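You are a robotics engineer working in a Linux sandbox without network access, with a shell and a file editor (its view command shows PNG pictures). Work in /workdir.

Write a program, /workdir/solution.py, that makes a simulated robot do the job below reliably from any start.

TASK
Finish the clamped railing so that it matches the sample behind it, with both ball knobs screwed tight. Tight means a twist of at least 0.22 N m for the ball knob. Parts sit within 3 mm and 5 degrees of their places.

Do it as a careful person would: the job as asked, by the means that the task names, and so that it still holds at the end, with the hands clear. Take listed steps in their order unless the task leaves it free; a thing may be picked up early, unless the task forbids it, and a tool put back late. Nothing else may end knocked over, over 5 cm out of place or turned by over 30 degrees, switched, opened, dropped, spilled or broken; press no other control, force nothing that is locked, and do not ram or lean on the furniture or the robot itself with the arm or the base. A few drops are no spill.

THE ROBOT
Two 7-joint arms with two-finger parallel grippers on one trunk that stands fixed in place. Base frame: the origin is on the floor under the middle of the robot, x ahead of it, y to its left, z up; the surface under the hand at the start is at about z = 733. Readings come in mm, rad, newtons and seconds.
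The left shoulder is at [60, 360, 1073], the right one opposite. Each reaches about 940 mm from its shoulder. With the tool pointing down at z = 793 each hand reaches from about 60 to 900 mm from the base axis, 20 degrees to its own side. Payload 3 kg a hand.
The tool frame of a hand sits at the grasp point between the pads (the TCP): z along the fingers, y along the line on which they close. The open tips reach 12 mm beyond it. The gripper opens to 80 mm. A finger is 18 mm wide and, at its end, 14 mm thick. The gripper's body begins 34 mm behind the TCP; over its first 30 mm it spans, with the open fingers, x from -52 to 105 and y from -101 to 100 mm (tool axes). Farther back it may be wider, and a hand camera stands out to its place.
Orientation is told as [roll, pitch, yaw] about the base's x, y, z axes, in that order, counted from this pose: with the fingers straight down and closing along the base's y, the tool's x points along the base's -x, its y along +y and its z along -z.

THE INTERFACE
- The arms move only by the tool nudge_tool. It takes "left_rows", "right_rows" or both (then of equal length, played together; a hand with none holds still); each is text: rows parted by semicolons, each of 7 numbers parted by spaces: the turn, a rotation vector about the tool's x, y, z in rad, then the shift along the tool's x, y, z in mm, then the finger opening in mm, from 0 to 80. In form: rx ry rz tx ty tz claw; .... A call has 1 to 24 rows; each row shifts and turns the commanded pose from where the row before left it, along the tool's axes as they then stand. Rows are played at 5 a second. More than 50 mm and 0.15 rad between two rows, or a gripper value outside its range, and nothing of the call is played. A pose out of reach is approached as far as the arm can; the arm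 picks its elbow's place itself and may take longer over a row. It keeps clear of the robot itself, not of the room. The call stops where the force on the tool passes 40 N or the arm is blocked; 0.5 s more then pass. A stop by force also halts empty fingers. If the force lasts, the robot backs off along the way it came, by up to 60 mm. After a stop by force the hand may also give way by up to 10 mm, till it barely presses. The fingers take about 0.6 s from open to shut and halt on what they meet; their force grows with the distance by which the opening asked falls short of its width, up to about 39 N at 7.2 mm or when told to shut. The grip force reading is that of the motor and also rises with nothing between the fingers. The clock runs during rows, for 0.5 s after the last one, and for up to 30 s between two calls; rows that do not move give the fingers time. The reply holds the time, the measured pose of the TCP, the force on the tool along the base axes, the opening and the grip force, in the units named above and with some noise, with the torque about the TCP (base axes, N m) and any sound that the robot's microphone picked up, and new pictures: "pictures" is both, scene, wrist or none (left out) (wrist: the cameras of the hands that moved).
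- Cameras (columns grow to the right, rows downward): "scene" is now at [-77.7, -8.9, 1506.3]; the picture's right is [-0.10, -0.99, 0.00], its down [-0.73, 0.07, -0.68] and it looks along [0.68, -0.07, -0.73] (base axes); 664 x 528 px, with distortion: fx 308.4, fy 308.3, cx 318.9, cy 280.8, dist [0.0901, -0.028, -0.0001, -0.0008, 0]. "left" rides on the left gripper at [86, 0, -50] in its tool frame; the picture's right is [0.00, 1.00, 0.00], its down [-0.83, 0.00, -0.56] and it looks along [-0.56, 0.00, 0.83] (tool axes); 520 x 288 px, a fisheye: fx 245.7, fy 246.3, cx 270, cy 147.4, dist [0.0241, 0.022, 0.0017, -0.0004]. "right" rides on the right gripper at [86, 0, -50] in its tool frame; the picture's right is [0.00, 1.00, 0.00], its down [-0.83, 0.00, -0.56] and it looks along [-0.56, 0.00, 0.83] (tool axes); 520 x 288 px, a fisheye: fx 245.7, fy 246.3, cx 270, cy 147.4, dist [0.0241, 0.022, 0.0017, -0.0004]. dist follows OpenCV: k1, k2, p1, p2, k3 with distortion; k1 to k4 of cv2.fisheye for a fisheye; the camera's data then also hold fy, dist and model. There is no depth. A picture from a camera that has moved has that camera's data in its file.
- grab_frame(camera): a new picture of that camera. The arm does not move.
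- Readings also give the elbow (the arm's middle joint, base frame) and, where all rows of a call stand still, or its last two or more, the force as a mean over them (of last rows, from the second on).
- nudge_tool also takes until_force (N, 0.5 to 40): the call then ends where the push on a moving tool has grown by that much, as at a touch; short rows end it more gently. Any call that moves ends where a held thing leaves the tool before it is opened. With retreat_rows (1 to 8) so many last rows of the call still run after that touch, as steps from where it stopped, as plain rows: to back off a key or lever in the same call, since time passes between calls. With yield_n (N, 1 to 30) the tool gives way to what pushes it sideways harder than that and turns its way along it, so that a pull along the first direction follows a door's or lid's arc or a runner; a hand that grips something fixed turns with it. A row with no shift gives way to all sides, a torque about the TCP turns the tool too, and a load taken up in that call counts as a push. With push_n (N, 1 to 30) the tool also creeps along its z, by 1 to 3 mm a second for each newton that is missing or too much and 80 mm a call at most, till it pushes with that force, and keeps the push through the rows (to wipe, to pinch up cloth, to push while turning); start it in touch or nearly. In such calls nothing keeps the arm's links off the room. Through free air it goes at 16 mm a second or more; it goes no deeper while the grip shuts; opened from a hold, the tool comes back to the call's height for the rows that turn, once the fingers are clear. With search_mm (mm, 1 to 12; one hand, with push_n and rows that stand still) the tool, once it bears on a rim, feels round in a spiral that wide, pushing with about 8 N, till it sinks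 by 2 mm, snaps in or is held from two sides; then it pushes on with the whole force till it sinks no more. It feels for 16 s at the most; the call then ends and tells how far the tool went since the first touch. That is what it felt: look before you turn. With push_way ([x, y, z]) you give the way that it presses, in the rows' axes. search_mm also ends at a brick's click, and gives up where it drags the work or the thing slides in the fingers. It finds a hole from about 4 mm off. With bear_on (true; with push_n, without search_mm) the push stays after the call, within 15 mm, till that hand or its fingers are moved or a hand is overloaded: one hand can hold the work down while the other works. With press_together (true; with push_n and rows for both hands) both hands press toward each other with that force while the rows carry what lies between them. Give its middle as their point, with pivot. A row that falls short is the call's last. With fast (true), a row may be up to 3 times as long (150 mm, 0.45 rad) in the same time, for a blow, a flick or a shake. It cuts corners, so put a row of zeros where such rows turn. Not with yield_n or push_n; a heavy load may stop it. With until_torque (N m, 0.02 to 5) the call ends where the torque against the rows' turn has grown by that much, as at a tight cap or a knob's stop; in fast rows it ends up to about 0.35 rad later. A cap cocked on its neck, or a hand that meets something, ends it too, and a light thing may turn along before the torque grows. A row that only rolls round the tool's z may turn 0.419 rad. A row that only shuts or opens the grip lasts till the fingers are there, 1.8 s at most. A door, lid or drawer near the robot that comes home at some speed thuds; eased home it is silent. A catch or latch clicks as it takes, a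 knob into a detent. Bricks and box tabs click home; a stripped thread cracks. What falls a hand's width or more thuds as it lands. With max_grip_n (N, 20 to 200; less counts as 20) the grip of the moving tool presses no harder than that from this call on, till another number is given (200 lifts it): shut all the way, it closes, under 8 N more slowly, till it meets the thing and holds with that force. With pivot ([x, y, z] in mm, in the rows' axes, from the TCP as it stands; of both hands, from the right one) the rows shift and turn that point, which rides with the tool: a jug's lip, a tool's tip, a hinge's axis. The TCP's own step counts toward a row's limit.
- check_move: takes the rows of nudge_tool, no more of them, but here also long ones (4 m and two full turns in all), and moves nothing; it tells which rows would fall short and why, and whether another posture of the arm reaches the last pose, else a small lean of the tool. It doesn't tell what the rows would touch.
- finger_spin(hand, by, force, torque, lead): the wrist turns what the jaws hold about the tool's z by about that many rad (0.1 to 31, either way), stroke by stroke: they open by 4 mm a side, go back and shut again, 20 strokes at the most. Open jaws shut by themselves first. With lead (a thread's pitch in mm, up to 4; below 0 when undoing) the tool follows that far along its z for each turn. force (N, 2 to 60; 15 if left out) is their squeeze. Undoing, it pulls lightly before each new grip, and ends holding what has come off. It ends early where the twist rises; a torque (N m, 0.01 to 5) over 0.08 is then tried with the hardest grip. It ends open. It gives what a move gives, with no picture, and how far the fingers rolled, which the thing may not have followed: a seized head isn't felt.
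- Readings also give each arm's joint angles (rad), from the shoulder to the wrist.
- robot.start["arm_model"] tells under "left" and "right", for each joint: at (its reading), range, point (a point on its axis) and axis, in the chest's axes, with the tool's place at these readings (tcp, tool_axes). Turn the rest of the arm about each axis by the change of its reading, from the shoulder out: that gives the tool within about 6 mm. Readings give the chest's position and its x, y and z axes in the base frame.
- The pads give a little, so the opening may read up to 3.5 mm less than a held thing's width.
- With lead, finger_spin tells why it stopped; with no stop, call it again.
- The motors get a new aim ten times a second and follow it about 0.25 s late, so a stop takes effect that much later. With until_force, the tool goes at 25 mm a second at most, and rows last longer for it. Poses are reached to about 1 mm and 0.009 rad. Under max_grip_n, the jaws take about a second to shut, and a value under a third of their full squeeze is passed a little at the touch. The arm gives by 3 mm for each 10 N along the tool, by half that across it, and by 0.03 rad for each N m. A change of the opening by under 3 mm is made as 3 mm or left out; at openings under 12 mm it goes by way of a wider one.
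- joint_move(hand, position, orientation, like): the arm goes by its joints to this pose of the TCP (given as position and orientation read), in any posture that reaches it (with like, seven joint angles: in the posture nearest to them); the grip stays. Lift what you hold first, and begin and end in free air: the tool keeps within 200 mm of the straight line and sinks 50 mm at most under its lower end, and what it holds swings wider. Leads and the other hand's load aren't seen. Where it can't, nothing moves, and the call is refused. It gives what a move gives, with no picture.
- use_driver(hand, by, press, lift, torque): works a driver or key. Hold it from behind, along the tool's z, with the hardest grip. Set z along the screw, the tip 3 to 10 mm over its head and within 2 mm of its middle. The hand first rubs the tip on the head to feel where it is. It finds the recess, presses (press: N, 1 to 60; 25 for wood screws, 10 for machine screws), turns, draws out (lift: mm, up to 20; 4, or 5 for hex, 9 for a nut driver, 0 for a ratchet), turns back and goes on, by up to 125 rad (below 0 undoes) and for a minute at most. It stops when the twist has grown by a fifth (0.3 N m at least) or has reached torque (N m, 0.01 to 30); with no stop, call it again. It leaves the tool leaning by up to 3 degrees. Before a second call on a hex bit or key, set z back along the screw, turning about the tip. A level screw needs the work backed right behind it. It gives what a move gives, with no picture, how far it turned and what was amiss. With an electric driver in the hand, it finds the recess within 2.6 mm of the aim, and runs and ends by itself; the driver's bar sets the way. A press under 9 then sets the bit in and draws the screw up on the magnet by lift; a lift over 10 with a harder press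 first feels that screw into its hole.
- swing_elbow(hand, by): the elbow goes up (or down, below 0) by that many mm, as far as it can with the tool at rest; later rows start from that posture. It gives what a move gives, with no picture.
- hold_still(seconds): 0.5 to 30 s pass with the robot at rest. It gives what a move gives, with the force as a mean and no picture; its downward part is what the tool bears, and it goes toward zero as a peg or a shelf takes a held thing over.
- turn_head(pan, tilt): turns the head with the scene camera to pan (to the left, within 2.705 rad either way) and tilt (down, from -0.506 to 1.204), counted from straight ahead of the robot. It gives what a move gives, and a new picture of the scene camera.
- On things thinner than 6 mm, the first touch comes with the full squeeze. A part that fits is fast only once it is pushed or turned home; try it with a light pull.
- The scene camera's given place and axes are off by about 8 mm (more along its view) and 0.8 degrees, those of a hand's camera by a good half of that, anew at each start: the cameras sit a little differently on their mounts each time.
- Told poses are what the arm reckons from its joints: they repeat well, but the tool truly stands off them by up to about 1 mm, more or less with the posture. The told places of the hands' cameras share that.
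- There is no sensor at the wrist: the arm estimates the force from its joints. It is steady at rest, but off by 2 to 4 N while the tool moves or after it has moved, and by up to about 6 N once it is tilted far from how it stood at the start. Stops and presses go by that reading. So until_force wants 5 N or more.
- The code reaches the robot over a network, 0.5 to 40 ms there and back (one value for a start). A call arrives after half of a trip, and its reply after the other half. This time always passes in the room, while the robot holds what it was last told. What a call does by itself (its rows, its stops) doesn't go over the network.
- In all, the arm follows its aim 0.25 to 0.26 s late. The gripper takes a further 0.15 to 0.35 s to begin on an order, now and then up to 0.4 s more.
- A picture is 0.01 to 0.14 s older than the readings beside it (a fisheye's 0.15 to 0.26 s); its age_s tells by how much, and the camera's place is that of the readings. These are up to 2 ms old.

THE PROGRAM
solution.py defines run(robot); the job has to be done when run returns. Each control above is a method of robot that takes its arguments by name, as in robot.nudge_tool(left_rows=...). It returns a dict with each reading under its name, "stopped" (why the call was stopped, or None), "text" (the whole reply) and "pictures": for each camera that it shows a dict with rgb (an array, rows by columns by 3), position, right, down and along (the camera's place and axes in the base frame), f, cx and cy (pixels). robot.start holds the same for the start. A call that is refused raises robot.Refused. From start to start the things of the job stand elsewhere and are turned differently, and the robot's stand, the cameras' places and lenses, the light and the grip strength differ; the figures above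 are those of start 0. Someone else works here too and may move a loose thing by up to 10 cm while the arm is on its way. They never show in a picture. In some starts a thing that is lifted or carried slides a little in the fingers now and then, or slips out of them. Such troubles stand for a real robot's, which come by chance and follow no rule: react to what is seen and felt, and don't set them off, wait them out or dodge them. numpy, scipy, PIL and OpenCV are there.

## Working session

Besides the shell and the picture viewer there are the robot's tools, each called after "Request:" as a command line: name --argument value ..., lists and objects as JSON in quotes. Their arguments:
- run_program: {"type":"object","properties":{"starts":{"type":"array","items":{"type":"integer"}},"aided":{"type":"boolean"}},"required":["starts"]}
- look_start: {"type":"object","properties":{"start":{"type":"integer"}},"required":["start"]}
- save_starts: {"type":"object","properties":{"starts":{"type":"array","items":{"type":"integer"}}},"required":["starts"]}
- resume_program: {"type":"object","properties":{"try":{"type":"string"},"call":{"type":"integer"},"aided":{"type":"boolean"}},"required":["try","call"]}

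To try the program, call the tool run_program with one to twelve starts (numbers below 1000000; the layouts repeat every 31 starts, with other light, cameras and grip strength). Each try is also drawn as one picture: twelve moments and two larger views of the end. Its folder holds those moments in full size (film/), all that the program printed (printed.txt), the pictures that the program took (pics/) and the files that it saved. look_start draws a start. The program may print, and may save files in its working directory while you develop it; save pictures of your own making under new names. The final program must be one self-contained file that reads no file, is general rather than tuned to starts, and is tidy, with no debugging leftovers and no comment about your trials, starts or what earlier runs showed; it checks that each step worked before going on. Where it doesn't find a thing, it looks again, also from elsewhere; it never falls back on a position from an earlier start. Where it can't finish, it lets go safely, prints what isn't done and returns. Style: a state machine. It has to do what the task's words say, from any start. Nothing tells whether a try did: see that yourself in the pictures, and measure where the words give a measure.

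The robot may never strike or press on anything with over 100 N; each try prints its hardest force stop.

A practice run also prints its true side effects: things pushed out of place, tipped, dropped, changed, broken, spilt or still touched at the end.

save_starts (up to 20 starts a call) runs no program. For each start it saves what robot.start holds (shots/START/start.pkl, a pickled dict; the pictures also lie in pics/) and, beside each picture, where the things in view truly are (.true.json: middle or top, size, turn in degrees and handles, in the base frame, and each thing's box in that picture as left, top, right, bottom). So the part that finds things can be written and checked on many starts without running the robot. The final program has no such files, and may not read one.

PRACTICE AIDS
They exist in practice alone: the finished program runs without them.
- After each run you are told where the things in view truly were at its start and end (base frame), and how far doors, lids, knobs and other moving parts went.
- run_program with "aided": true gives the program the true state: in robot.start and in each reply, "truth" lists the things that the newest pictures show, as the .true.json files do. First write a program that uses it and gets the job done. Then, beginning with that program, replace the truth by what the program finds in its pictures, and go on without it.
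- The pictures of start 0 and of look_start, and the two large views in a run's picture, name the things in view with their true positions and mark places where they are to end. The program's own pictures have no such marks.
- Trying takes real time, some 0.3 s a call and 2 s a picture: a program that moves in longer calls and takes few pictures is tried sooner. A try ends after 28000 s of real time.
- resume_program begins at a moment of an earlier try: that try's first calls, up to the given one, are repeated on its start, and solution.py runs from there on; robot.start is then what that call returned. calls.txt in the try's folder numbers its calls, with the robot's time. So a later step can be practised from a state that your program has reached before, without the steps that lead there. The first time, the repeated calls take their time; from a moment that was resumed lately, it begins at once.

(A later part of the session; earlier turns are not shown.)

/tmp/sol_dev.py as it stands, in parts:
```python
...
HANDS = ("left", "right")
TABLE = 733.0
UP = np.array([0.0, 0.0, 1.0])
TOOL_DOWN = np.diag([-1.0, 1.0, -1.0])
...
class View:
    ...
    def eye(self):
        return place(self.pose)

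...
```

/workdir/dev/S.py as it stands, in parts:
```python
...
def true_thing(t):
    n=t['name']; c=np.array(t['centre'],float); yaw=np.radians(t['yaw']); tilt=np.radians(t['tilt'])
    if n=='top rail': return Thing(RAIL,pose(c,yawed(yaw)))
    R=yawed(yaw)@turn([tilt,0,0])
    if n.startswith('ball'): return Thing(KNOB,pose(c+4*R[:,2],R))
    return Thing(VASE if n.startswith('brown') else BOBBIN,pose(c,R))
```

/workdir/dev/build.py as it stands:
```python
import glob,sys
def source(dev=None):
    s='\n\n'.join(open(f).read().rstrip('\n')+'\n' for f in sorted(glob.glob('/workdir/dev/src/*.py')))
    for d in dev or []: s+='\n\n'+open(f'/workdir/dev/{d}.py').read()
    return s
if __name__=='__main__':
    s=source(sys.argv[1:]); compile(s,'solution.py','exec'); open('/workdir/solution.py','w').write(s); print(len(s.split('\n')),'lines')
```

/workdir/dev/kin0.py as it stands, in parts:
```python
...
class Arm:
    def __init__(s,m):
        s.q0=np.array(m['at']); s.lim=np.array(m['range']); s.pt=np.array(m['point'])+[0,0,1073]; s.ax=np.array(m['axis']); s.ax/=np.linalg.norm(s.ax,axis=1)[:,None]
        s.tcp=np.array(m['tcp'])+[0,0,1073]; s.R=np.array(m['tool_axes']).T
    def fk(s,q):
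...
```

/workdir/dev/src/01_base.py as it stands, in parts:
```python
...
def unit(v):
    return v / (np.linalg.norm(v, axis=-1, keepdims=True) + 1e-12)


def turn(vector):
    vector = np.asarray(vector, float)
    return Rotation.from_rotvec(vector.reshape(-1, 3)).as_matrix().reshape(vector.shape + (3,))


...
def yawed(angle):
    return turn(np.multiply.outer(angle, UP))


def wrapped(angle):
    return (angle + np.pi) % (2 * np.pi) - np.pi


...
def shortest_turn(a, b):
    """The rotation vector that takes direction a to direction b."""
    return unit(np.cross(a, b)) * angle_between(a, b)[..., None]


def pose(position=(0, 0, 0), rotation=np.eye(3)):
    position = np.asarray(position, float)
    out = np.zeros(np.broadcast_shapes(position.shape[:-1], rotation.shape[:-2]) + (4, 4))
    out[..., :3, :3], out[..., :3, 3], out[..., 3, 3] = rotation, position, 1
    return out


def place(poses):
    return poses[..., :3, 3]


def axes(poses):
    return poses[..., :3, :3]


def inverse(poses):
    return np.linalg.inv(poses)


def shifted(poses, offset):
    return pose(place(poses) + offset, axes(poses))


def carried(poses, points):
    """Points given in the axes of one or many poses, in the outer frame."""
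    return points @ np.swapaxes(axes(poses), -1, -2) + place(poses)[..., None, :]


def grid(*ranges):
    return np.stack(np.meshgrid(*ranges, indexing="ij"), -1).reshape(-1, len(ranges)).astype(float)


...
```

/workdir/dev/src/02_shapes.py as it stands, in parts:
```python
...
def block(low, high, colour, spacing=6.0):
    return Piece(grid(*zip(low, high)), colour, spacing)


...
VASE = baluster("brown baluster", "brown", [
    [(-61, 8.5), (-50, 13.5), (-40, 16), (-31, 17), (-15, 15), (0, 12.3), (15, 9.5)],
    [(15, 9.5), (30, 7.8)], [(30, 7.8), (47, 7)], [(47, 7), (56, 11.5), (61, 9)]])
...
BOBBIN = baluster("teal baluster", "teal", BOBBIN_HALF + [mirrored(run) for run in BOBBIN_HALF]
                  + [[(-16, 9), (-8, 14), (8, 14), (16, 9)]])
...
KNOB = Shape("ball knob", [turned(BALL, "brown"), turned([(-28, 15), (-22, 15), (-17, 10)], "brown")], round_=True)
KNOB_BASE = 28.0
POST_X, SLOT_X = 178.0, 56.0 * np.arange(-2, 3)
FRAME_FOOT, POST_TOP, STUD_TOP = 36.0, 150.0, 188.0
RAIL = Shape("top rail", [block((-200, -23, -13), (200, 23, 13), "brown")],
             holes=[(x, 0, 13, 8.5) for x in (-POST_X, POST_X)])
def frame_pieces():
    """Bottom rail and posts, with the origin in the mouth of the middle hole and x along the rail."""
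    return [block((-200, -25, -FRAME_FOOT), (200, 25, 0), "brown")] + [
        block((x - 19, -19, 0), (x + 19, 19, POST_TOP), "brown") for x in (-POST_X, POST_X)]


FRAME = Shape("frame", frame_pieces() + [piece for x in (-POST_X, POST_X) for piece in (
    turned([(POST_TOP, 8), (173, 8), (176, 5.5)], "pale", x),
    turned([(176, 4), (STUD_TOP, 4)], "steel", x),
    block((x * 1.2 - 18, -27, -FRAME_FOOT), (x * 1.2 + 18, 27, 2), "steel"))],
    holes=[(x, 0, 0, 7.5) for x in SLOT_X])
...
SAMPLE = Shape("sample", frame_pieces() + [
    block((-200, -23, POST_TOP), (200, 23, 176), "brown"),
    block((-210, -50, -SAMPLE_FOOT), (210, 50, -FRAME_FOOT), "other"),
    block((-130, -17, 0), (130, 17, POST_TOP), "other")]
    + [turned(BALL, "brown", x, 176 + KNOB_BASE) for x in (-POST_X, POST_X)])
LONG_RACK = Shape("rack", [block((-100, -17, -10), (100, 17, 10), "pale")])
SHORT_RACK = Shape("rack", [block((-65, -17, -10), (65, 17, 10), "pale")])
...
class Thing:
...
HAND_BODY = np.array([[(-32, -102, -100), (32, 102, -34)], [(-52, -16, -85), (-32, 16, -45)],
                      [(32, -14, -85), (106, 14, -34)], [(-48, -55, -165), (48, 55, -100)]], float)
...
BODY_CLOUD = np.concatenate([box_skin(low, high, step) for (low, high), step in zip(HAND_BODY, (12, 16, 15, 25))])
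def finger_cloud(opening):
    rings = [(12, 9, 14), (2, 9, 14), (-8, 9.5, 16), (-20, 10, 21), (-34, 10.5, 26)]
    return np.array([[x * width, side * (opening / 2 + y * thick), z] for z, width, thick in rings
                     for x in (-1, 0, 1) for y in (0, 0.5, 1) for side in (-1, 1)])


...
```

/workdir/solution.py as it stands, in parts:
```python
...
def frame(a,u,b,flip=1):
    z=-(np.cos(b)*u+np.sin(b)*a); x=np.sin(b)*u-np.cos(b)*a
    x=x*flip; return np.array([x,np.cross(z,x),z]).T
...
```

View /workdir/dev/a.png

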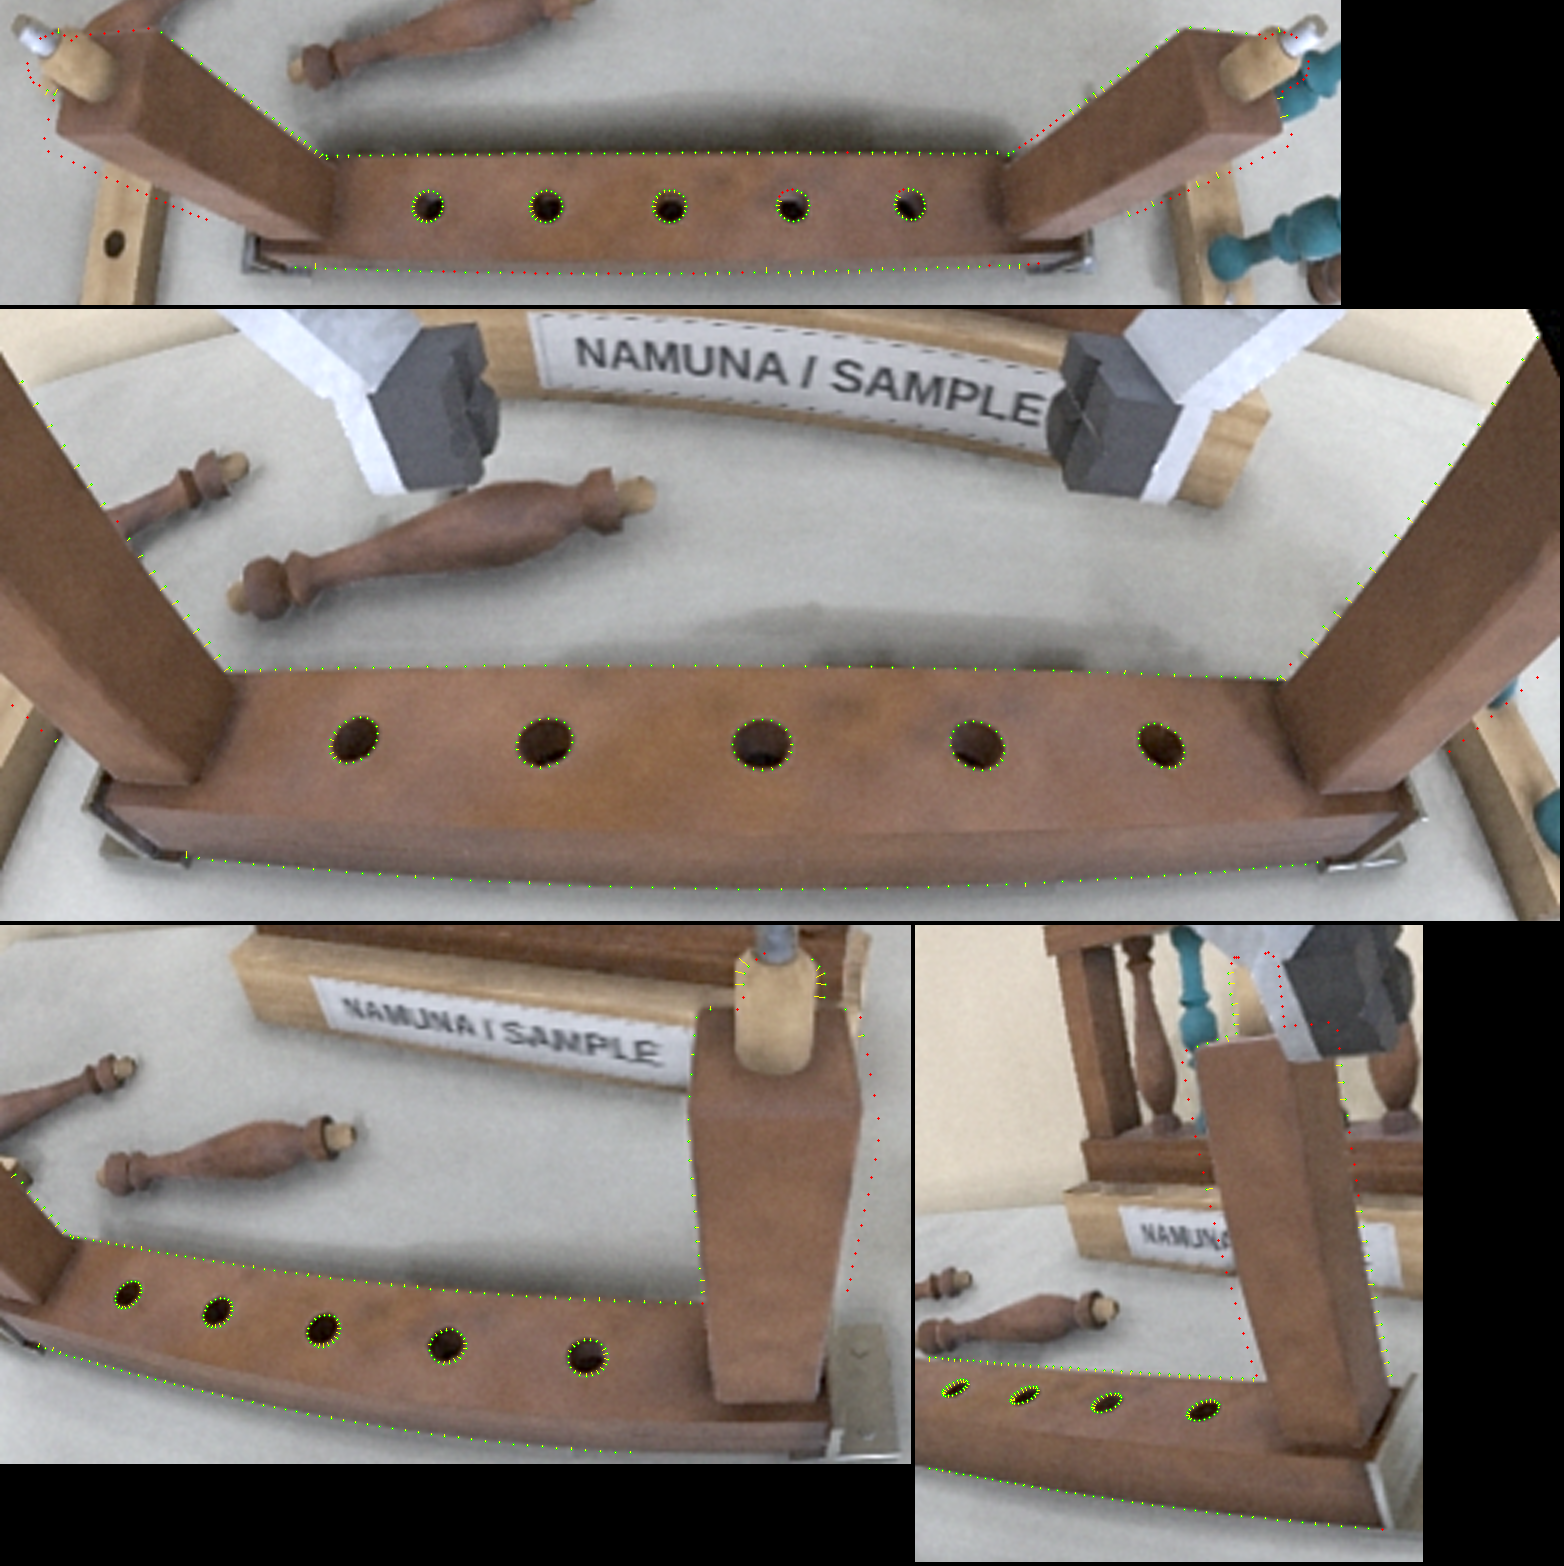

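```bash
cd /workdir/dev/src
python3 - <<'E'
s=open('02_shapes.py').read()
s=s.replace("block((x - 19, -19, 0), (x + 19, 19, POST_TOP)","block((x - 17, -17, 0), (x + 17, 17, POST_TOP)")
s=s.replace("""    block((x * 1.2 - 18, -27, -FRAME_FOOT), (x * 1.2 + 18, 27, 2), "steel"))],""","""    block((x + np.sign(x) * 22 - 4, -28, -FRAME_FOOT), (x + np.sign(x) * 22 + 4, 28, -2), "steel"),
    block((x + np.sign(x) * 34 - 22, -32, -FRAME_FOOT), (x + np.sign(x) * 34 + 22, 32, 4 - FRAME_FOOT), "steel"))],""")
open('02_shapes.py','w').write(s)
E
cat > 05_arm.py <<'E'
# ---------------------------------------------------------------- room to move in

class Terrain:
    """The heights of things over the table, once for each of several margins round them."""
    MARGINS = np.array([1, 2.5, 4, 7, 12, 20, 35, 70])
    CORNER, CELLS = np.array([200, -850]), np.array([950, 1700])

    def __init__(self, things):
        self.things = things
        self.heights = np.full((len(self.MARGINS), *self.CELLS), 15, np.uint16)
        self.heights[-1] = 10 * self.MARGINS[-1]
        ring = yawed(np.linspace(0, 2 * np.pi, 16, endpoint=False))[:, :2, 0]
        corners = [carried(t.pose, piece.corners) for t in things for piece in t.shape.pieces]
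        for points in sorted(corners, key=lambda c: c[:, 2].max()):
            foot = cv2.convexHull((points[:, :2] - self.CORNER).astype(np.float32))
            for margin, layer in zip(self.MARGINS, self.heights):
                wide = (foot + (margin - 0.5) * ring).reshape(-1, 2)[:, ::-1]
                height = 10 * max(points[:, 2].max() - TABLE + margin, 1.5)
                cv2.fillConvexPoly(layer, cv2.convexHull(np.round(wide * 8).astype(np.int32)), height, shift=3)

    def room(self, clouds):
        """The widest margin that each cloud of points keeps from the things; 0 where it touches."""
        cells = np.clip(np.round(clouds[..., :2] - self.CORNER).astype(np.int32), 0, self.CELLS - 1)
        index = (cells[..., 0] * self.CELLS[1] + cells[..., 1]).reshape(-1, clouds.shape[-2])
        heights = 10 * (clouds[..., 2] - TABLE).reshape(index.shape)
        room, left = np.zeros(len(index)), np.arange(len(index))
        for margin, layer in zip(self.MARGINS, self.heights):
            left = left[(heights[left] > layer.ravel()[index[left]]).all(1)]
            room[left] = margin
        return room.reshape(clouds.shape[:-2])


# ---------------------------------------------------------------- an arm

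class Arm:
    """Predicts the postures that the arm takes when its tool is led along a path."""
    NEUTRAL = np.array([0, -0.2, 0, 2.2, 0, 1.15, 0])
    STRETCHED_ELBOW = 0.62

    def __init__(self, model, chest):
        self.zero, self.limits = np.array(model["at"]), np.array(model["range"])
        self.limits[3, 0] = self.STRETCHED_ELBOW
        self.points = carried(chest, np.array(model["point"]))
        self.axes = unit(np.array(model["axis"]) @ axes(chest).T)
        self.tool = chest @ pose(model["tcp"], np.array(model["tool_axes"]).T)
        self.skews = np.cross(np.eye(3), self.axes[:, None])
        self.shoulder = self.points[0]
        self.neutral = np.append(self.NEUTRAL[:6], self.limits[6].mean())
        tool, _, joint_axes = self.forward(self.neutral[None])
        self.middle_yaw = np.arctan2(-tool[0, 1, 0], -tool[0, 0, 0])
        self.yaw_signs = np.sign(joint_axes[0, [0, 6], 2])

    def forward(self, joints):
        """Tool poses, and a point on and the direction of each joint's axis."""
        rotation, shift = np.tile(np.eye(3), (len(joints), 1, 1)), np.zeros((len(joints), 3))
        points, directions = np.empty((2, len(joints), 7, 3))
        angles = (joints - self.zero).T[:, :, None, None]
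        for k, (skew, sine, cosine) in enumerate(zip(self.skews, np.sin(angles), np.cos(angles))):
            points[:, k], directions[:, k] = rotation @ self.points[k] + shift, rotation @ self.axes[k]
            rotation = rotation @ (np.eye(3) + sine * skew + (1 - cosine) * (skew @ skew))
            shift = points[:, k] - rotation @ self.points[k]
        return pose(shift, rotation) @ self.tool, points, directions

    def approach(self, joints, goals, rounds):
        """Least joint motion toward the goal poses; also gives how far off they remain, in mm."""
        for _ in range(rounds):
            tools, points, directions = self.forward(joints)
            twist = np.cross(axes(tools), axes(goals), axis=1).sum(2) / 2
            error = np.concatenate([(place(goals) - place(tools)) / 1000, twist], 1)
            slopes = np.concatenate([np.cross(directions, place(tools)[:, None] - points) / 1000, directions], 2)
            damped = np.swapaxes(slopes, 1, 2) @ slopes + 2e-5 * np.eye(6)
            step = (slopes @ np.linalg.solve(damped, error[..., None]))[..., 0]
            joints = joints + step / np.maximum(1, np.abs(step).max(1, keepdims=True) / 0.35)
        return joints, np.linalg.norm(error * [1000, 1000, 1000, 200, 200, 200], axis=1)

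    def slack(self, joints):
        return np.minimum(joints - self.limits[:, 0], self.limits[:, 1] - joints).min(-1)

    def links(self, joints):
        """Points down the middle of the forearm and the wrist."""
        tools, points, _ = self.forward(joints)
        elbow, wrist, flange = points[:, 3], points[:, 5], place(tools) - 207 * tools[:, :3, 2]
        forearm = [elbow + share * (wrist - elbow) for share in np.linspace(0, 1, 6)]
        return np.stack(forearm + [flange, place(tools) - 150 * tools[:, :3, 2]], 1)

    def bearing(self, positions):
        return np.arctan2(positions[..., 1] - self.shoulder[1], positions[..., 0] - self.shoulder[0])

    def course(self, tools):
        """Poses as position, lean from straight down, and yaw within the wrist's range."""
        lean = shortest_turn(-UP, tools[..., :3, 2])
        level = turn(-lean) @ axes(tools)
        middle = self.middle_yaw + self.bearing(place(tools))
        yaw = middle + wrapped(np.arctan2(-level[..., 1, 0], -level[..., 0, 0]) - middle)
        return np.concatenate([place(tools), lean[..., :2], yaw[..., None]], -1)

    @staticmethod
    def poses(course):
        lean = np.concatenate([course[..., 3:5], 0 * course[..., :1]], -1)
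        return pose(course[..., :3], turn(lean) @ yawed(course[..., 5]) @ TOOL_DOWN)

    def drawn_in(self, course, height):
        """The same yaw with the tool straight down at an easy reach, where it can roll freely."""
        out = course[..., :2] - self.shoulder[:2]
        easy = course.copy()
        easy[..., :2] = self.shoulder[:2] + unit(out) * np.clip(np.linalg.norm(out, axis=-1, keepdims=True), 400, 620)
        easy[..., 2], easy[..., 3:5] = height, 0
        return easy

    def solve(self, tools):
        """Postures for poses, as reached from the neutral one, and their slack (below 0: out of reach)."""
        goal = self.course(tools)
        easy, bearing = self.drawn_in(goal, 1000), self.bearing(goal)
        joints = np.tile(self.neutral, (len(goal), 1))
        joints[:, [0, 6]] += self.yaw_signs * np.stack([bearing, goal[:, 5] - bearing - self.middle_yaw], 1)
        for share in np.linspace(0, 1, 7):
            joints, _ = self.approach(joints, self.poses(easy + share * (goal - easy)), 2)
        joints, miss = self.approach(joints, tools, 4)
        return joints, np.where(miss < 1, self.slack(joints), -1)

    def follow(self, joints, path):
        """The postures along a path, or None where the arm cannot keep to it."""
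        least, postures = min(0.02, self.slack(joints) - 0.03), [joints[None]]
        for goal in path:
            posture, miss = self.approach(postures[-1], goal[None], 3)
            if miss[0] > 3 or self.slack(posture[0]) < least or np.abs(posture - postures[-1]).max() > 0.5:
                return None
            postures.append(posture)
        return np.concatenate(postures[1:])


def steps_along(corners, stride, twist):
    """A course through some corners, cut into steps of at most stride mm and twist rad."""
    steps = []
    for a, b in zip(corners, corners[1:]):
        spin = np.linalg.norm(b[3:5] - a[3:5]) + abs(b[5] - a[5])
        count = int(np.ceil(max(np.linalg.norm(b[:3] - a[:3]) / stride, spin / twist)))
        steps += [a + (b - a) * k / count for k in range(1, count + 1)]
    return np.array(steps or corners[-1:])


def clear_of_arm(links, tools, other_arm):
    """Whether an arm's links and hand keep away from the points along the other arm."""
    own = np.concatenate([links, carried(tools, np.array([[0, -60, -60], [0, 60, -60], [60, 0, -40]]))], 1)
    return np.linalg.norm(own[:, :, None] - other_arm, axis=-1).min((1, 2)) > 170


def find_route(arm, joints, start, goal, cloud, terrain, other_arm, pace):
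    """The shortest of some ways up, over and down that the arm can follow with room all round."""
    first, last = arm.course(start), arm.course(goal)
    lowest = max(first[2], last[2])

    def raised(course, height):
        return np.concatenate([course[:2], [max(height, course[2])], course[3:]])

    ways = [[first, last]]
    for height in [lowest, lowest + 40] + [h for h in (920, 1000, 1070, 1130, 1200) if h > lowest + 60]:
        for up, down in itertools.product((height, first[2] + 40, 0), (height, last[2] + 40, 0)):
            ends = raised(first, min(up, height)), raised(last, min(down, height))
            easy = arm.drawn_in(first, height), arm.drawn_in(last, height)
            ways += [[first, ends[0], *middle, ends[1], last] for middle in ([], easy[:1], easy[1:], easy)]
    distinct = {np.round(steps_along(way, 60, 0.3), 1).tobytes(): way for way in ways}
    fallback = None
    for way in sorted(distinct.values(), key=lambda way: len(steps_along(way, 20, 0.06))):
        fine = steps_along(way, 16, 0.08)
        passing = np.minimum(*(np.abs((fine - end) * [1, 1, 0, 200, 200, 200]).max(1) for end in (first, last)))
        clouds = carried(arm.poses(fine), cloud)
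        room = np.minimum(terrain.room(clouds), clouds[..., 2].min(1) - TABLE)
        if (room < np.minimum(7, passing / 4 - 1)).any():
            continue
        roomy = (room >= np.minimum(20, passing / 4 - 1)).all()
        if fallback is not None and not roomy:
            continue
        path = arm.poses(steps_along(way, *pace))
        postures = arm.follow(joints, path)
        if postures is None:
            continue
        links = arm.links(postures)
        if (terrain.room(links) >= 70).all() and clear_of_arm(links, path, other_arm)[len(path) // 8:].all():
            if roomy:
                return path
            fallback = path
    return fallback
E
cat > 06_grips.py <<'E'
# ---------------------------------------------------------------- ways to grip a part

@dataclass(eq=False)
class Grip:
    """The tool's pose in a part's axes, the width between the pads, and how much this grip is liked."""
    tool: np.ndarray
    width: float
    merit: float
    pitch: float
    along: float


def grips_on(shape, choices, to_shape=np.eye(4)):
    """Grips at places along a part's axis, pitched toward its foot, that keep the hand off the part."""
    grips = []
    for (along, degrees, merit), flip in itertools.product(choices, (1, -1)):
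        pitch = np.radians(degrees)
        z, x = -np.array([np.cos(pitch), 0, np.sin(pitch)]), flip * np.array([np.sin(pitch), 0, -np.cos(pitch)])
        tool = to_shape @ pose(along * UP - 2 * z, np.array([x, np.cross(z, x), z]).T)
        skin = carried(inverse(tool), shape.skin)
        if not any(((skin > low - 3) & (skin < high + 3)).all(1).any() for low, high in HAND_BODY):
            between = skin[(np.abs(skin[:, 0]) < 10) & (skin[:, 2] < 12)]
            grips.append(Grip(tool, 2 * np.abs(between[:, 1]).max(), merit, pitch, along))
    return grips


def baluster_grips(shape, places):
    crosswise = [(along, degrees, merit - abs(degrees) / 100) for along, merit in places for degrees in range(-30, 31, 15)]
    return grips_on(shape, crosswise + [(71, 45, 0), (-71, -45, -0.5), (71, 60, 0), (71, 75, 0), (71, 90, 0.2)])


GRIPS = {
    VASE: baluster_grips(VASE, [(-31, 0.3), (38, 0), (71, -0.3), (-71, -0.3)]),
    BOBBIN: baluster_grips(BOBBIN, [(0, 0.3), (42, 0), (71, -0.3)]),
    KNOB: grips_on(KNOB, [(0, degrees, degrees / 180) for degrees in (45, 60, 75, 90)]),
    RAIL: grips_on(RAIL, [(along, degrees, -abs(along) / 60 - abs(degrees) / 40)
                          for along in range(-60, 61, 20) for degrees in (0, -10, 10, -20, 20, -30, 30)],
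                   pose(rotation=np.array([[0, 0, 1], [0, -1, 0], [1, 0, 0]])))}
SAME_POSES = {BOBBIN: [pose(), pose(rotation=turn([np.pi, 0, 0]))], RAIL: [pose(), pose(rotation=yawed(np.pi))]}
GAPS = (2.5, 4, 7, 12)


def fitting_grips(shape):
    """The grips with which a part can be put into the railing."""
    if shape is RAIL:
        return GRIPS[shape]
    if shape is KNOB:
        return [g for g in GRIPS[shape] if g.pitch > 1.5]
    return [g for g in GRIPS[shape] if g.along > 60 and g.pitch > 0.5]


def upright(at):
    return np.abs(at[..., 2, 2]) > 0.8


def spun_level(at):
    """A round part's pose, spun about its axis till its x axis points as far up as it can."""
    return at @ pose(rotation=yawed(np.arctan2(at[..., 2, 1], at[..., 2, 0])))


def spins(shape, at, coarse=False):
    """The turns about its axis by which a grip on a part can be shifted."""
    if not shape.round:
        degrees = [0]
    elif upright(at).all():
        degrees = np.arange(0, 360, 45 if coarse else 10)
    else:
        degrees = [0] if coarse else np.arange(-24, 25, 8)
    return pose(rotation=yawed(np.radians(degrees)))


def off_table(tools):
    """Draws tools back along their fingers, by a few mm at most, till the tips clear the table."""
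    tips = carried(tools, grid([-9, 9], [-30, 30], [12]))[..., 2].min(-1)
    back = np.clip((TABLE + 3.5 - tips) / np.maximum(-tools[..., 2, 2], 0.3), 0, 6)
    return shifted(tools, -back[..., None] * tools[..., :3, 2])


def way_out(tools):
    """The steepest way up in the plane of the pads."""
    return unit(UP - tools[..., :3, 1] * tools[..., 2, 1, None])


@dataclass
class Hold:
    """A hand at a grip on a part."""
    hand: str
    grip: Grip
    part_pose: np.ndarray
    tool: np.ndarray
    opening: float
    ease: float
    score: float


class Planner:
    """Finds holds on parts, and free spots on the table from which a part can be fitted."""

    def __init__(self, arms):
        self.arms = arms

    @staticmethod
    def ease(tools, width, terrain):
        """How far hands may be off before they touch anything, and the opening that allows most."""
        ease, opening = np.zeros(len(tools)), np.zeros(len(tools))
        left = np.flatnonzero((tools[:, 2, 2] < -0.45) & (terrain.room(carried(tools, finger_cloud(width + 5))) > 0))
        body = carried(tools[left], BODY_CLOUD)
        body_room = np.minimum(terrain.room(body), 2 * (body[..., 2].min(1, initial=np.inf) - TABLE - 2))
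        for gap in GAPS:
            fingers = terrain.room(carried(tools[left], finger_cloud(width + 2 * gap)))
            room = np.minimum(np.minimum(fingers, body_room), gap)
            better = room > ease[left]
            ease[left[better]], opening[left[better]] = room[better], width + 2 * gap
        return ease, opening

    def rate(self, hand, tools, ease, terrain, lift):
        """Scores for tool poses that the arm reaches, also lift mm higher; minus infinity for the others."""
        arm, scores = self.arms[hand], np.full(len(tools), -np.inf)
        left = np.flatnonzero((ease > 0) & (np.linalg.norm(place(tools) - arm.shoulder, axis=1) < 1000))
        if len(left):
            joints, slack = arm.solve(tools[left])
            above, miss = arm.approach(joints, shifted(tools[left], lift * UP), 4)
            slack = np.where(miss < 1, np.minimum(slack, arm.slack(above)), -1)
            good = (slack > 0.04) & (terrain.room(arm.links(joints)) >= 70)
            merit = (np.log(ease[left]) + 0.7 * np.log(np.clip(slack, 0.01, 0.4) / 0.4)
                     - np.abs(tools[left, 2, 1]) - 0.1 * np.abs(joints[:, [2, 4, 6]]).sum(1))
            scores[left[good]] = merit[good]
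        return scores

    def holds(self, shape, at, terrain, grips=None, hands=HANDS, either_way=True):
        """The best hold of each hand with each grip on a part at a pose, best first."""
        starts = [at @ same for same in SAME_POSES.get(shape, [pose()])] if either_way else [at]
        poses = np.concatenate([(spun_level(start) if shape.round else start) @ spins(shape, start) for start in starts])
        grips = GRIPS[shape] if grips is None else grips
        tools = off_table(np.array([poses @ grip.tool for grip in grips]))
        ease, opening = np.swapaxes([self.ease(t, grip.width, terrain) for t, grip in zip(tools, grips)], 0, 1)
        holds = []
        for hand in hands:
            scores = self.rate(hand, tools.reshape(-1, 4, 4), ease.ravel(), terrain, 35).reshape(ease.shape)
            holds += [Hold(hand, grips[g], poses[k], tools[g, k], opening[g, k], ease[g, k], scores[g, k] + grips[g].merit)
                      for g, k in enumerate(scores.argmax(1)) if scores[g, k] > -np.inf]
        return sorted(holds, key=lambda hold: -hold.score)

    def best_at(self, hold, shape, spots, terrain):
        """The best score of a hold's hand and grip on a part at each of some spots."""
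        turns = spins(shape, spots, coarse=True)
        tools = off_table(spots[:, None] @ turns @ hold.grip.tool).reshape(-1, 4, 4)
        ease = self.ease(tools, hold.grip.width, terrain)[0]
        return self.rate(hold.hand, tools, ease * (ease >= 4), terrain, 35).reshape(len(spots), -1).max(1)

    @staticmethod
    def free_spots(shape, terrain, depth):
        """Resting poses on the table, nearer than depth, with room round the part; and that room."""
        yaws = {KNOB: [0], RAIL: np.radians([60, 75, 90, 105, 120, 240, 255, 270, 285, 300])}.get(shape, np.radians(range(0, 360, 30)))
        x, y, yaw = grid(np.arange(380, depth, 40), np.arange(-480, 481, 40), yaws).T
        spots = resting(shape, x, y, yaw)
        clouds = carried(spots, shape.cloud * [1, 1, 1]) 
        clouds[..., 2] = TABLE + 2
        room = terrain.room(clouds)
        on_table = (clouds[..., 0].min(1) > 350) & (clouds[..., 0].max(1) < depth) & (np.abs(clouds[..., 1]).max(1) < 530)
        return spots[on_table & (room >= 20)], room[on_table & (room >= 20)]

    def way_station(self, part, picks, fits, terrain, depth):
        """A pick, and a spot to lay the part where a grip that can fit it also takes it up."""
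        spots, room = self.free_spots(part.shape, terrain, depth)
        if not len(spots):
            return None
        later = np.max([self.best_at(fit, part.shape, spots, terrain) + fit.score for fit in fits], axis=0)
        later += np.log(room) - np.linalg.norm(place(spots) - place(part.pose), axis=1) / 600
        options = []
        for hand in HANDS:
            own = [pick for pick in picks if pick.hand == hand][:5]
            near = np.linalg.norm(place(spots)[:, :2] - self.arms[hand].shoulder[:2], axis=1) < 780
            best = np.argsort(np.where(near, -later, np.inf))[:120]
            for pick in own:
                scores = self.best_at(pick, part.shape, spots[best], terrain) + later[best] + 2 * pick.score
                options.append((scores.max(), pick, spots[best[scores.argmax()]]))
        score, pick, spot = max(options, key=lambda option: option[0])
        return (pick, spot) if score > -np.inf else None


LYING = {VASE: (16.0, -0.04), BOBBIN: (14.0, 0.0), KNOB: (20.0, 0.19)}


def resting(shape, x, y, yaw, lying=None):
    """Poses of a part at rest on the table: balusters lie, the knob stands and the rail lies flat."""
    if lying is None:
        lying = shape in (VASE, BOBBIN)
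    height, rise = LYING[shape] if lying else ({KNOB: KNOB_BASE, RAIL: 13.0}[shape], 1.0)
    tipped = turn([0, -np.arccos(rise), 0])
    return pose(np.stack(np.broadcast_arrays(x, y, TABLE + height), -1), yawed(yaw) @ tipped)


def seat(shape, frame, x=0.0):
    """The pose of a part in the finished railing, x mm along the frame."""
    return frame @ pose([x, 0, {RAIL: POST_TOP + 13, KNOB: POST_TOP + 26 + KNOB_BASE}.get(shape, 75)])
E
cd ..; cat >> S.py <<'E'
def start(s): return pickle.load(open(f'/workdir/shots/{s}/start.pkl','rb'))
def arms_of(st):
    chest=pose(st['chest position'],np.array(st['chest axes']).T)
    return {h:Arm(st['arm_model'][h],chest) for h in HANDS}
def truth(s):
    d={}
    for c in('scene','left','right'):
        for t in json.load(open(f'/workdir/shots/{s}/pics/000_{c}.true.json'))['things']: d[tuple(t['centre'])]=t
    ts=list(d.values()); te=sorted([x['centre'] for x in ts if x['name'].startswith('teal')])
    x0,y0=te[0][0]+30,te[0][1]+310
    F=pose([x0,y0,769],yawed(np.pi/2))
    parts=[true_thing(t) for t in ts if t['name'].split()[0] in('brown','teal','top','ball')]
    fixed=[Thing(FRAME,F),Thing(LONG_RACK,pose([x0,y0+310,743])),Thing(SHORT_RACK,pose([x0+5,y0-310,743])),Thing(SAMPLE,pose([x0+260,y0,827],yawed(np.pi/2)))]
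    return F,parts,fixed
E
cat > t4.py <<'E'
from S import *
def gs(h): return f"{h.hand[0]}({h.grip.along},{np.degrees(h.grip.pitch):.0f}) e{h.ease:.0f} s{h.score:.1f}"
print({k.name:len(v) for k,v in GRIPS.items()},len(BODY_CLOUD))
for s in map(int,sys.argv[1:]):
    F,parts,fixed=truth(s); P=Planner(arms_of(start(s))); t0=time.time()
    line=f'{s} {place(F)[:2]} '
    T=Terrain(fixed); full=[Thing(VASE,seat(VASE,F,x)) for x in SLOT_X]
    for x in (-112,0,112):
        f=[h for h in P.holds(VASE,seat(VASE,F,x),T,fitting_grips(VASE),either_way=False) if h.grip.pitch<.8]; line+=f' slot{x}:'+(gs(f[0]) if f else 'NONE')
    f=P.holds(RAIL,seat(RAIL,F),Terrain(fixed+full),either_way=False); line+=' rail:'+(gs(f[0]) if f else 'NONE')
    for x in (-178,178):
        f=P.holds(KNOB,seat(KNOB,F,x),Terrain(fixed+[Thing(RAIL,seat(RAIL,F))]),fitting_grips(KNOB),either_way=False); line+=f' knob{x}:'+(gs(f[0]) if f else 'NONE')
    print(line); line='    '
    for p in parts:
        f=P.holds(p.shape,p.pose,Terrain(fixed+[q for q in parts if q is not p]))
        if not f or f[0].ease<4 or f[0].score<0.3: line+=f' {p.shape.name[:5]}{place(p.pose)[:2]}:'+(gs(f[0]) if f else 'NONE')
    print(line,len(parts),f'{time.time()-t0:.1f}s')
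E
python3 t4.py $(seq 0 30)
```

```text
{'brown baluster': 38, 'teal baluster': 30, 'ball knob': 8, 'top rail': 74} 593
0 [ 690. -100.]  slot-112:l(71,45) e12 s2.4 slot0:l(71,45) e12 s2.4 slot112:l(71,45) e12 s2.3 rail:r(0,0) e12 s2.4 knob-178:r(0,90) e12 s3.0 knob178:l(0,90) e12 s3.0
     brown[792.  26.]:r(-71,0) e2 s-0.3 8 1.1s
1 [690.   0.]  slot-112:l(71,45) e12 s2.3 slot0:r(71,45) e12 s2.4 slot112:r(71,45) e12 s2.3 rail:r(0,0) e12 s2.4 knob-178:r(0,90) e12 s3.0 knob178:l(0,90) e12 s3.0
     brown[799. -90.]:NONE 8 1.1s
2 [ 790. -100.]  slot-112:r(71,45) e12 s2.3 slot0:r(71,45) e12 s2.5 slot112:r(71,45) e12 s2.3 rail:r(0,0) e12 s2.3 knob-178:r(0,90) e12 s3.0 knob178:l(0,90) e12 s2.4
     8 1.0s
3 [ 740. -150.]  slot-112:r(71,45) e12 s2.3 slot0:l(71,45) e12 s2.5 slot112:r(71,45) e12 s2.3 rail:r(0,0) e12 s2.4 knob-178:r(0,90) e12 s3.0 knob178:l(0,90) e12 s3.0
     brown[695. -42.]:NONE 8 1.0s
4 [690.   0.]  slot-112:l(71,45) e12 s2.3 slot0:r(71,45) e12 s2.4 slot112:r(71,45) e12 s2.3 rail:l(0,0) e12 s2.4 knob-178:r(0,90) e12 s3.0 knob178:l(0,90) e12 s3.0
     brown[735. -25.]:NONE 8 1.1s
5 [790. -50.]  slot-112:l(71,45) e12 s2.4 slot0:l(71,45) e12 s2.5 slot112:r(71,45) e12 s2.3 rail:r(0,-10) e12 s2.0 knob-178:r(0,90) e12 s3.0 knob178:l(0,90) e12 s3.0
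     8 1.0s
6 [690.   0.]  slot-112:l(71,45) e12 s2.3 slot0:r(71,45) e12 s2.4 slot112:r(71,45) e12 s2.3 rail:l(0,0) e12 s2.4 knob-178:r(0,90) e12 s3.0 knob178:l(0,90) e12 s3.0
     8 1.0s
7 [690. 100.]  slot-112:r(71,45) e12 s2.3 slot0:r(71,45) e12 s2.4 slot112:r(71,45) e12 s2.4 rail:l(0,0) e12 s2.4 knob-178:r(0,90) e12 s3.0 knob178:l(0,90) e12 s3.0
     brown[840. 272.]:NONE 8 1.0s
8 [ 740. -250.]  slot-112:r(71,45) e12 s2.3 slot0:r(71,45) e12 s2.3 slot112:r(71,45) e12 s2.3 rail:r(0,0) e12 s2.3 knob-178:r(0,90) e12 s3.0 knob178:r(0,90) e12 s3.0
     brown[849. -32.]:NONE 8 1.0s
9 [690.  50.]  slot-112:r(71,45) e12 s2.3 slot0:r(71,45) e12 s2.4 slot112:r(71,45) e12 s2.4 rail:r(0,0) e12 s2.4 knob-178:r(0,90) e12 s3.0 knob178:l(0,90) e12 s3.0
     brown[814. 128.]:l(-31,15) e2 s0.4 8 1.0s
10 [690.   0.]  slot-112:l(71,45) e12 s2.3 slot0:r(71,45) e12 s2.4 slot112:r(71,45) e12 s2.3 rail:l(0,0) e12 s2.4 knob-178:r(0,90) e12 s3.0 knob178:l(0,90) e12 s3.0
     8 1.0s
11 [690.   0.]  slot-112:l(71,45) e12 s2.3 slot0:l(71,45) e12 s2.4 slot112:r(71,45) e12 s2.3 rail:l(0,0) e12 s2.4 knob-178:r(0,90) e12 s3.0 knob178:l(0,90) e12 s3.0
     brown[797.  34.]:l(-31,0) e1 s0.1 8 1.1s
12 [740. -50.]  slot-112:l(71,45) e12 s2.4 slot0:l(71,45) e12 s2.5 slot112:r(71,45) e12 s2.3 rail:r(0,0) e12 s2.4 knob-178:r(0,90) e12 s3.0 knob178:l(0,90) e12 s3.0
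     brown[795.  56.]:NONE 8 1.0s
13 [690. -50.]  slot-112:l(71,45) e12 s2.4 slot0:l(71,45) e12 s2.4 slot112:l(71,45) e12 s2.3 rail:l(0,0) e12 s2.4 knob-178:r(0,90) e12 s3.0 knob178:l(0,90) e12 s3.0
     brown[645. -76.]:NONE brown[829.  71.]:r(38,15) e2 s-0.2 8 1.0s
14 [ 690. -100.]  slot-112:l(71,45) e12 s2.4 slot0:l(71,45) e12 s2.4 slot112:l(71,45) e12 s2.3 rail:r(0,0) e12 s2.4 knob-178:r(0,90) e12 s3.0 knob178:l(0,90) e12 s3.0
     8 1.1s
15 [ 690. -100.]  slot-112:l(71,45) e12 s2.4 slot0:l(71,45) e12 s2.4 slot112:l(71,45) e12 s2.3 rail:r(0,0) e12 s2.4 knob-178:r(0,90) e12 s3.0 knob178:l(0,90) e12 s3.0
     8 1.2s
16 [790.   0.]  slot-112:l(71,45) e12 s2.4 slot0:l(71,45) e12 s2.4 slot112:r(71,45) e12 s2.4 rail:r(0,-20) e12 s1.3 knob-178:r(0,90) e12 s3.0 knob178:l(0,90) e12 s3.0
     brown[740.  79.]:NONE 8 1.2s
17 [ 690. -100.]  slot-112:l(71,45) e12 s2.4 slot0:l(71,45) e12 s2.4 slot112:l(71,45) e12 s2.3 rail:r(0,0) e12 s2.4 knob-178:r(0,90) e12 s3.0 knob178:l(0,90) e12 s3.0
     8 1.2s
18 [ 690. -150.]  slot-112:l(71,45) e12 s2.4 slot0:l(71,45) e12 s2.5 slot112:r(71,45) e12 s2.3 rail:r(0,0) e12 s2.4 knob-178:r(0,90) e12 s3.0 knob178:r(0,90) e12 s3.0
     8 1.2s
19 [ 690. -200.]  slot-112:r(71,45) e12 s2.4 slot0:l(71,45) e12 s2.5 slot112:r(71,45) e12 s2.3 rail:r(0,0) e12 s2.4 knob-178:r(0,90) e12 s3.0 knob178:l(0,90) e12 s3.0
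     8 1.2s
20 [ 740. -150.]  slot-112:r(71,45) e12 s2.3 slot0:l(71,45) e12 s2.5 slot112:r(71,45) e12 s2.3 rail:r(0,0) e12 s2.4 knob-178:r(0,90) e12 s3.0 knob178:l(0,90) e12 s3.0
     brown[811. -13.]:r(-71,0) e2 s-0.3 8 1.2s
21 [ 690. -400.]  slot-112:r(71,45) e12 s2.3 slot0:r(71,45) e12 s2.4 slot112:r(71,45) e12 s2.4 rail:r(0,0) e12 s2.3 knob-178:r(0,90) e12 s3.0 knob178:r(0,90) e12 s3.0
     brown[ 819. -222.]:NONE 8 1.0s
22 [ 690. -100.]  slot-112:l(71,45) e12 s2.4 slot0:l(71,45) e12 s2.4 slot112:l(71,45) e12 s2.3 rail:r(0,0) e12 s2.4 knob-178:r(0,90) e12 s3.0 knob178:l(0,90) e12 s3.0
     8 1.2s
23 [690.   0.]  slot-112:l(71,45) e12 s2.3 slot0:r(71,45) e12 s2.4 slot112:r(71,45) e12 s2.3 rail:l(0,0) e12 s2.4 knob-178:r(0,90) e12 s3.0 knob178:l(0,90) e12 s3.0
     8 1.1s
24 [ 740. -350.]  slot-112:r(71,45) e12 s2.3 slot0:r(71,45) e12 s2.3 slot112:r(71,45) e12 s2.3 rail:r(0,0) e12 s2.3 knob-178:r(0,90) e12 s3.0 knob178:r(0,90) e12 s3.0
     brown[ 799. -102.]:NONE 8 1.1s
25 [ 790. -100.]  slot-112:r(71,45) e12 s2.3 slot0:r(71,45) e12 s2.5 slot112:r(71,45) e12 s2.3 rail:r(0,0) e12 s2.3 knob-178:r(0,90) e12 s3.0 knob178:l(0,90) e12 s2.4
     brown[855. -22.]:NONE 8 1.2s
26 [690.   0.]  slot-112:l(71,45) e12 s2.3 slot0:r(71,45) e12 s2.4 slot112:r(71,45) e12 s2.3 rail:l(0,0) e12 s2.4 knob-178:r(0,90) e12 s3.0 knob178:l(0,90) e12 s3.0
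     brown[802.  91.]:l(-71,0) e2 s0.1 8 1.1s
27 [740.   0.]  slot-112:l(71,45) e12 s2.4 slot0:l(71,45) e12 s2.5 slot112:r(71,45) e12 s2.4 rail:r(0,0) e12 s2.4 knob-178:r(0,90) e12 s3.0 knob178:l(0,90) e12 s3.0
     brown[811.  18.]:NONE 8 1.2s
28 [690.   0.]  slot-112:l(71,45) e12 s2.3 slot0:r(71,45) e12 s2.4 slot112:r(71,45) e12 s2.3 rail:r(0,0) e12 s2.4 knob-178:r(0,90) e12 s3.0 knob178:l(0,90) e12 s3.0
     brown[640.   4.]:NONE 8 1.2s
29 [ 690. -200.]  slot-112:r(71,45) e12 s2.4 slot0:l(71,45) e12 s2.5 slot112:r(71,45) e12 s2.3 rail:r(0,0) e12 s2.4 knob-178:r(0,90) e12 s3.0 knob178:l(0,90) e12 s3.0
     8 1.1s
30 [690. -50.]  slot-112:l(71,45) e12 s2.4 slot0:l(71,45) e12 s2.4 slot112:l(71,45) e12 s2.3 rail:l(0,0) e12 s2.4 knob-178:r(0,90) e12 s3.0 knob178:l(0,90) e12 s3.0
     8 1.3s
```

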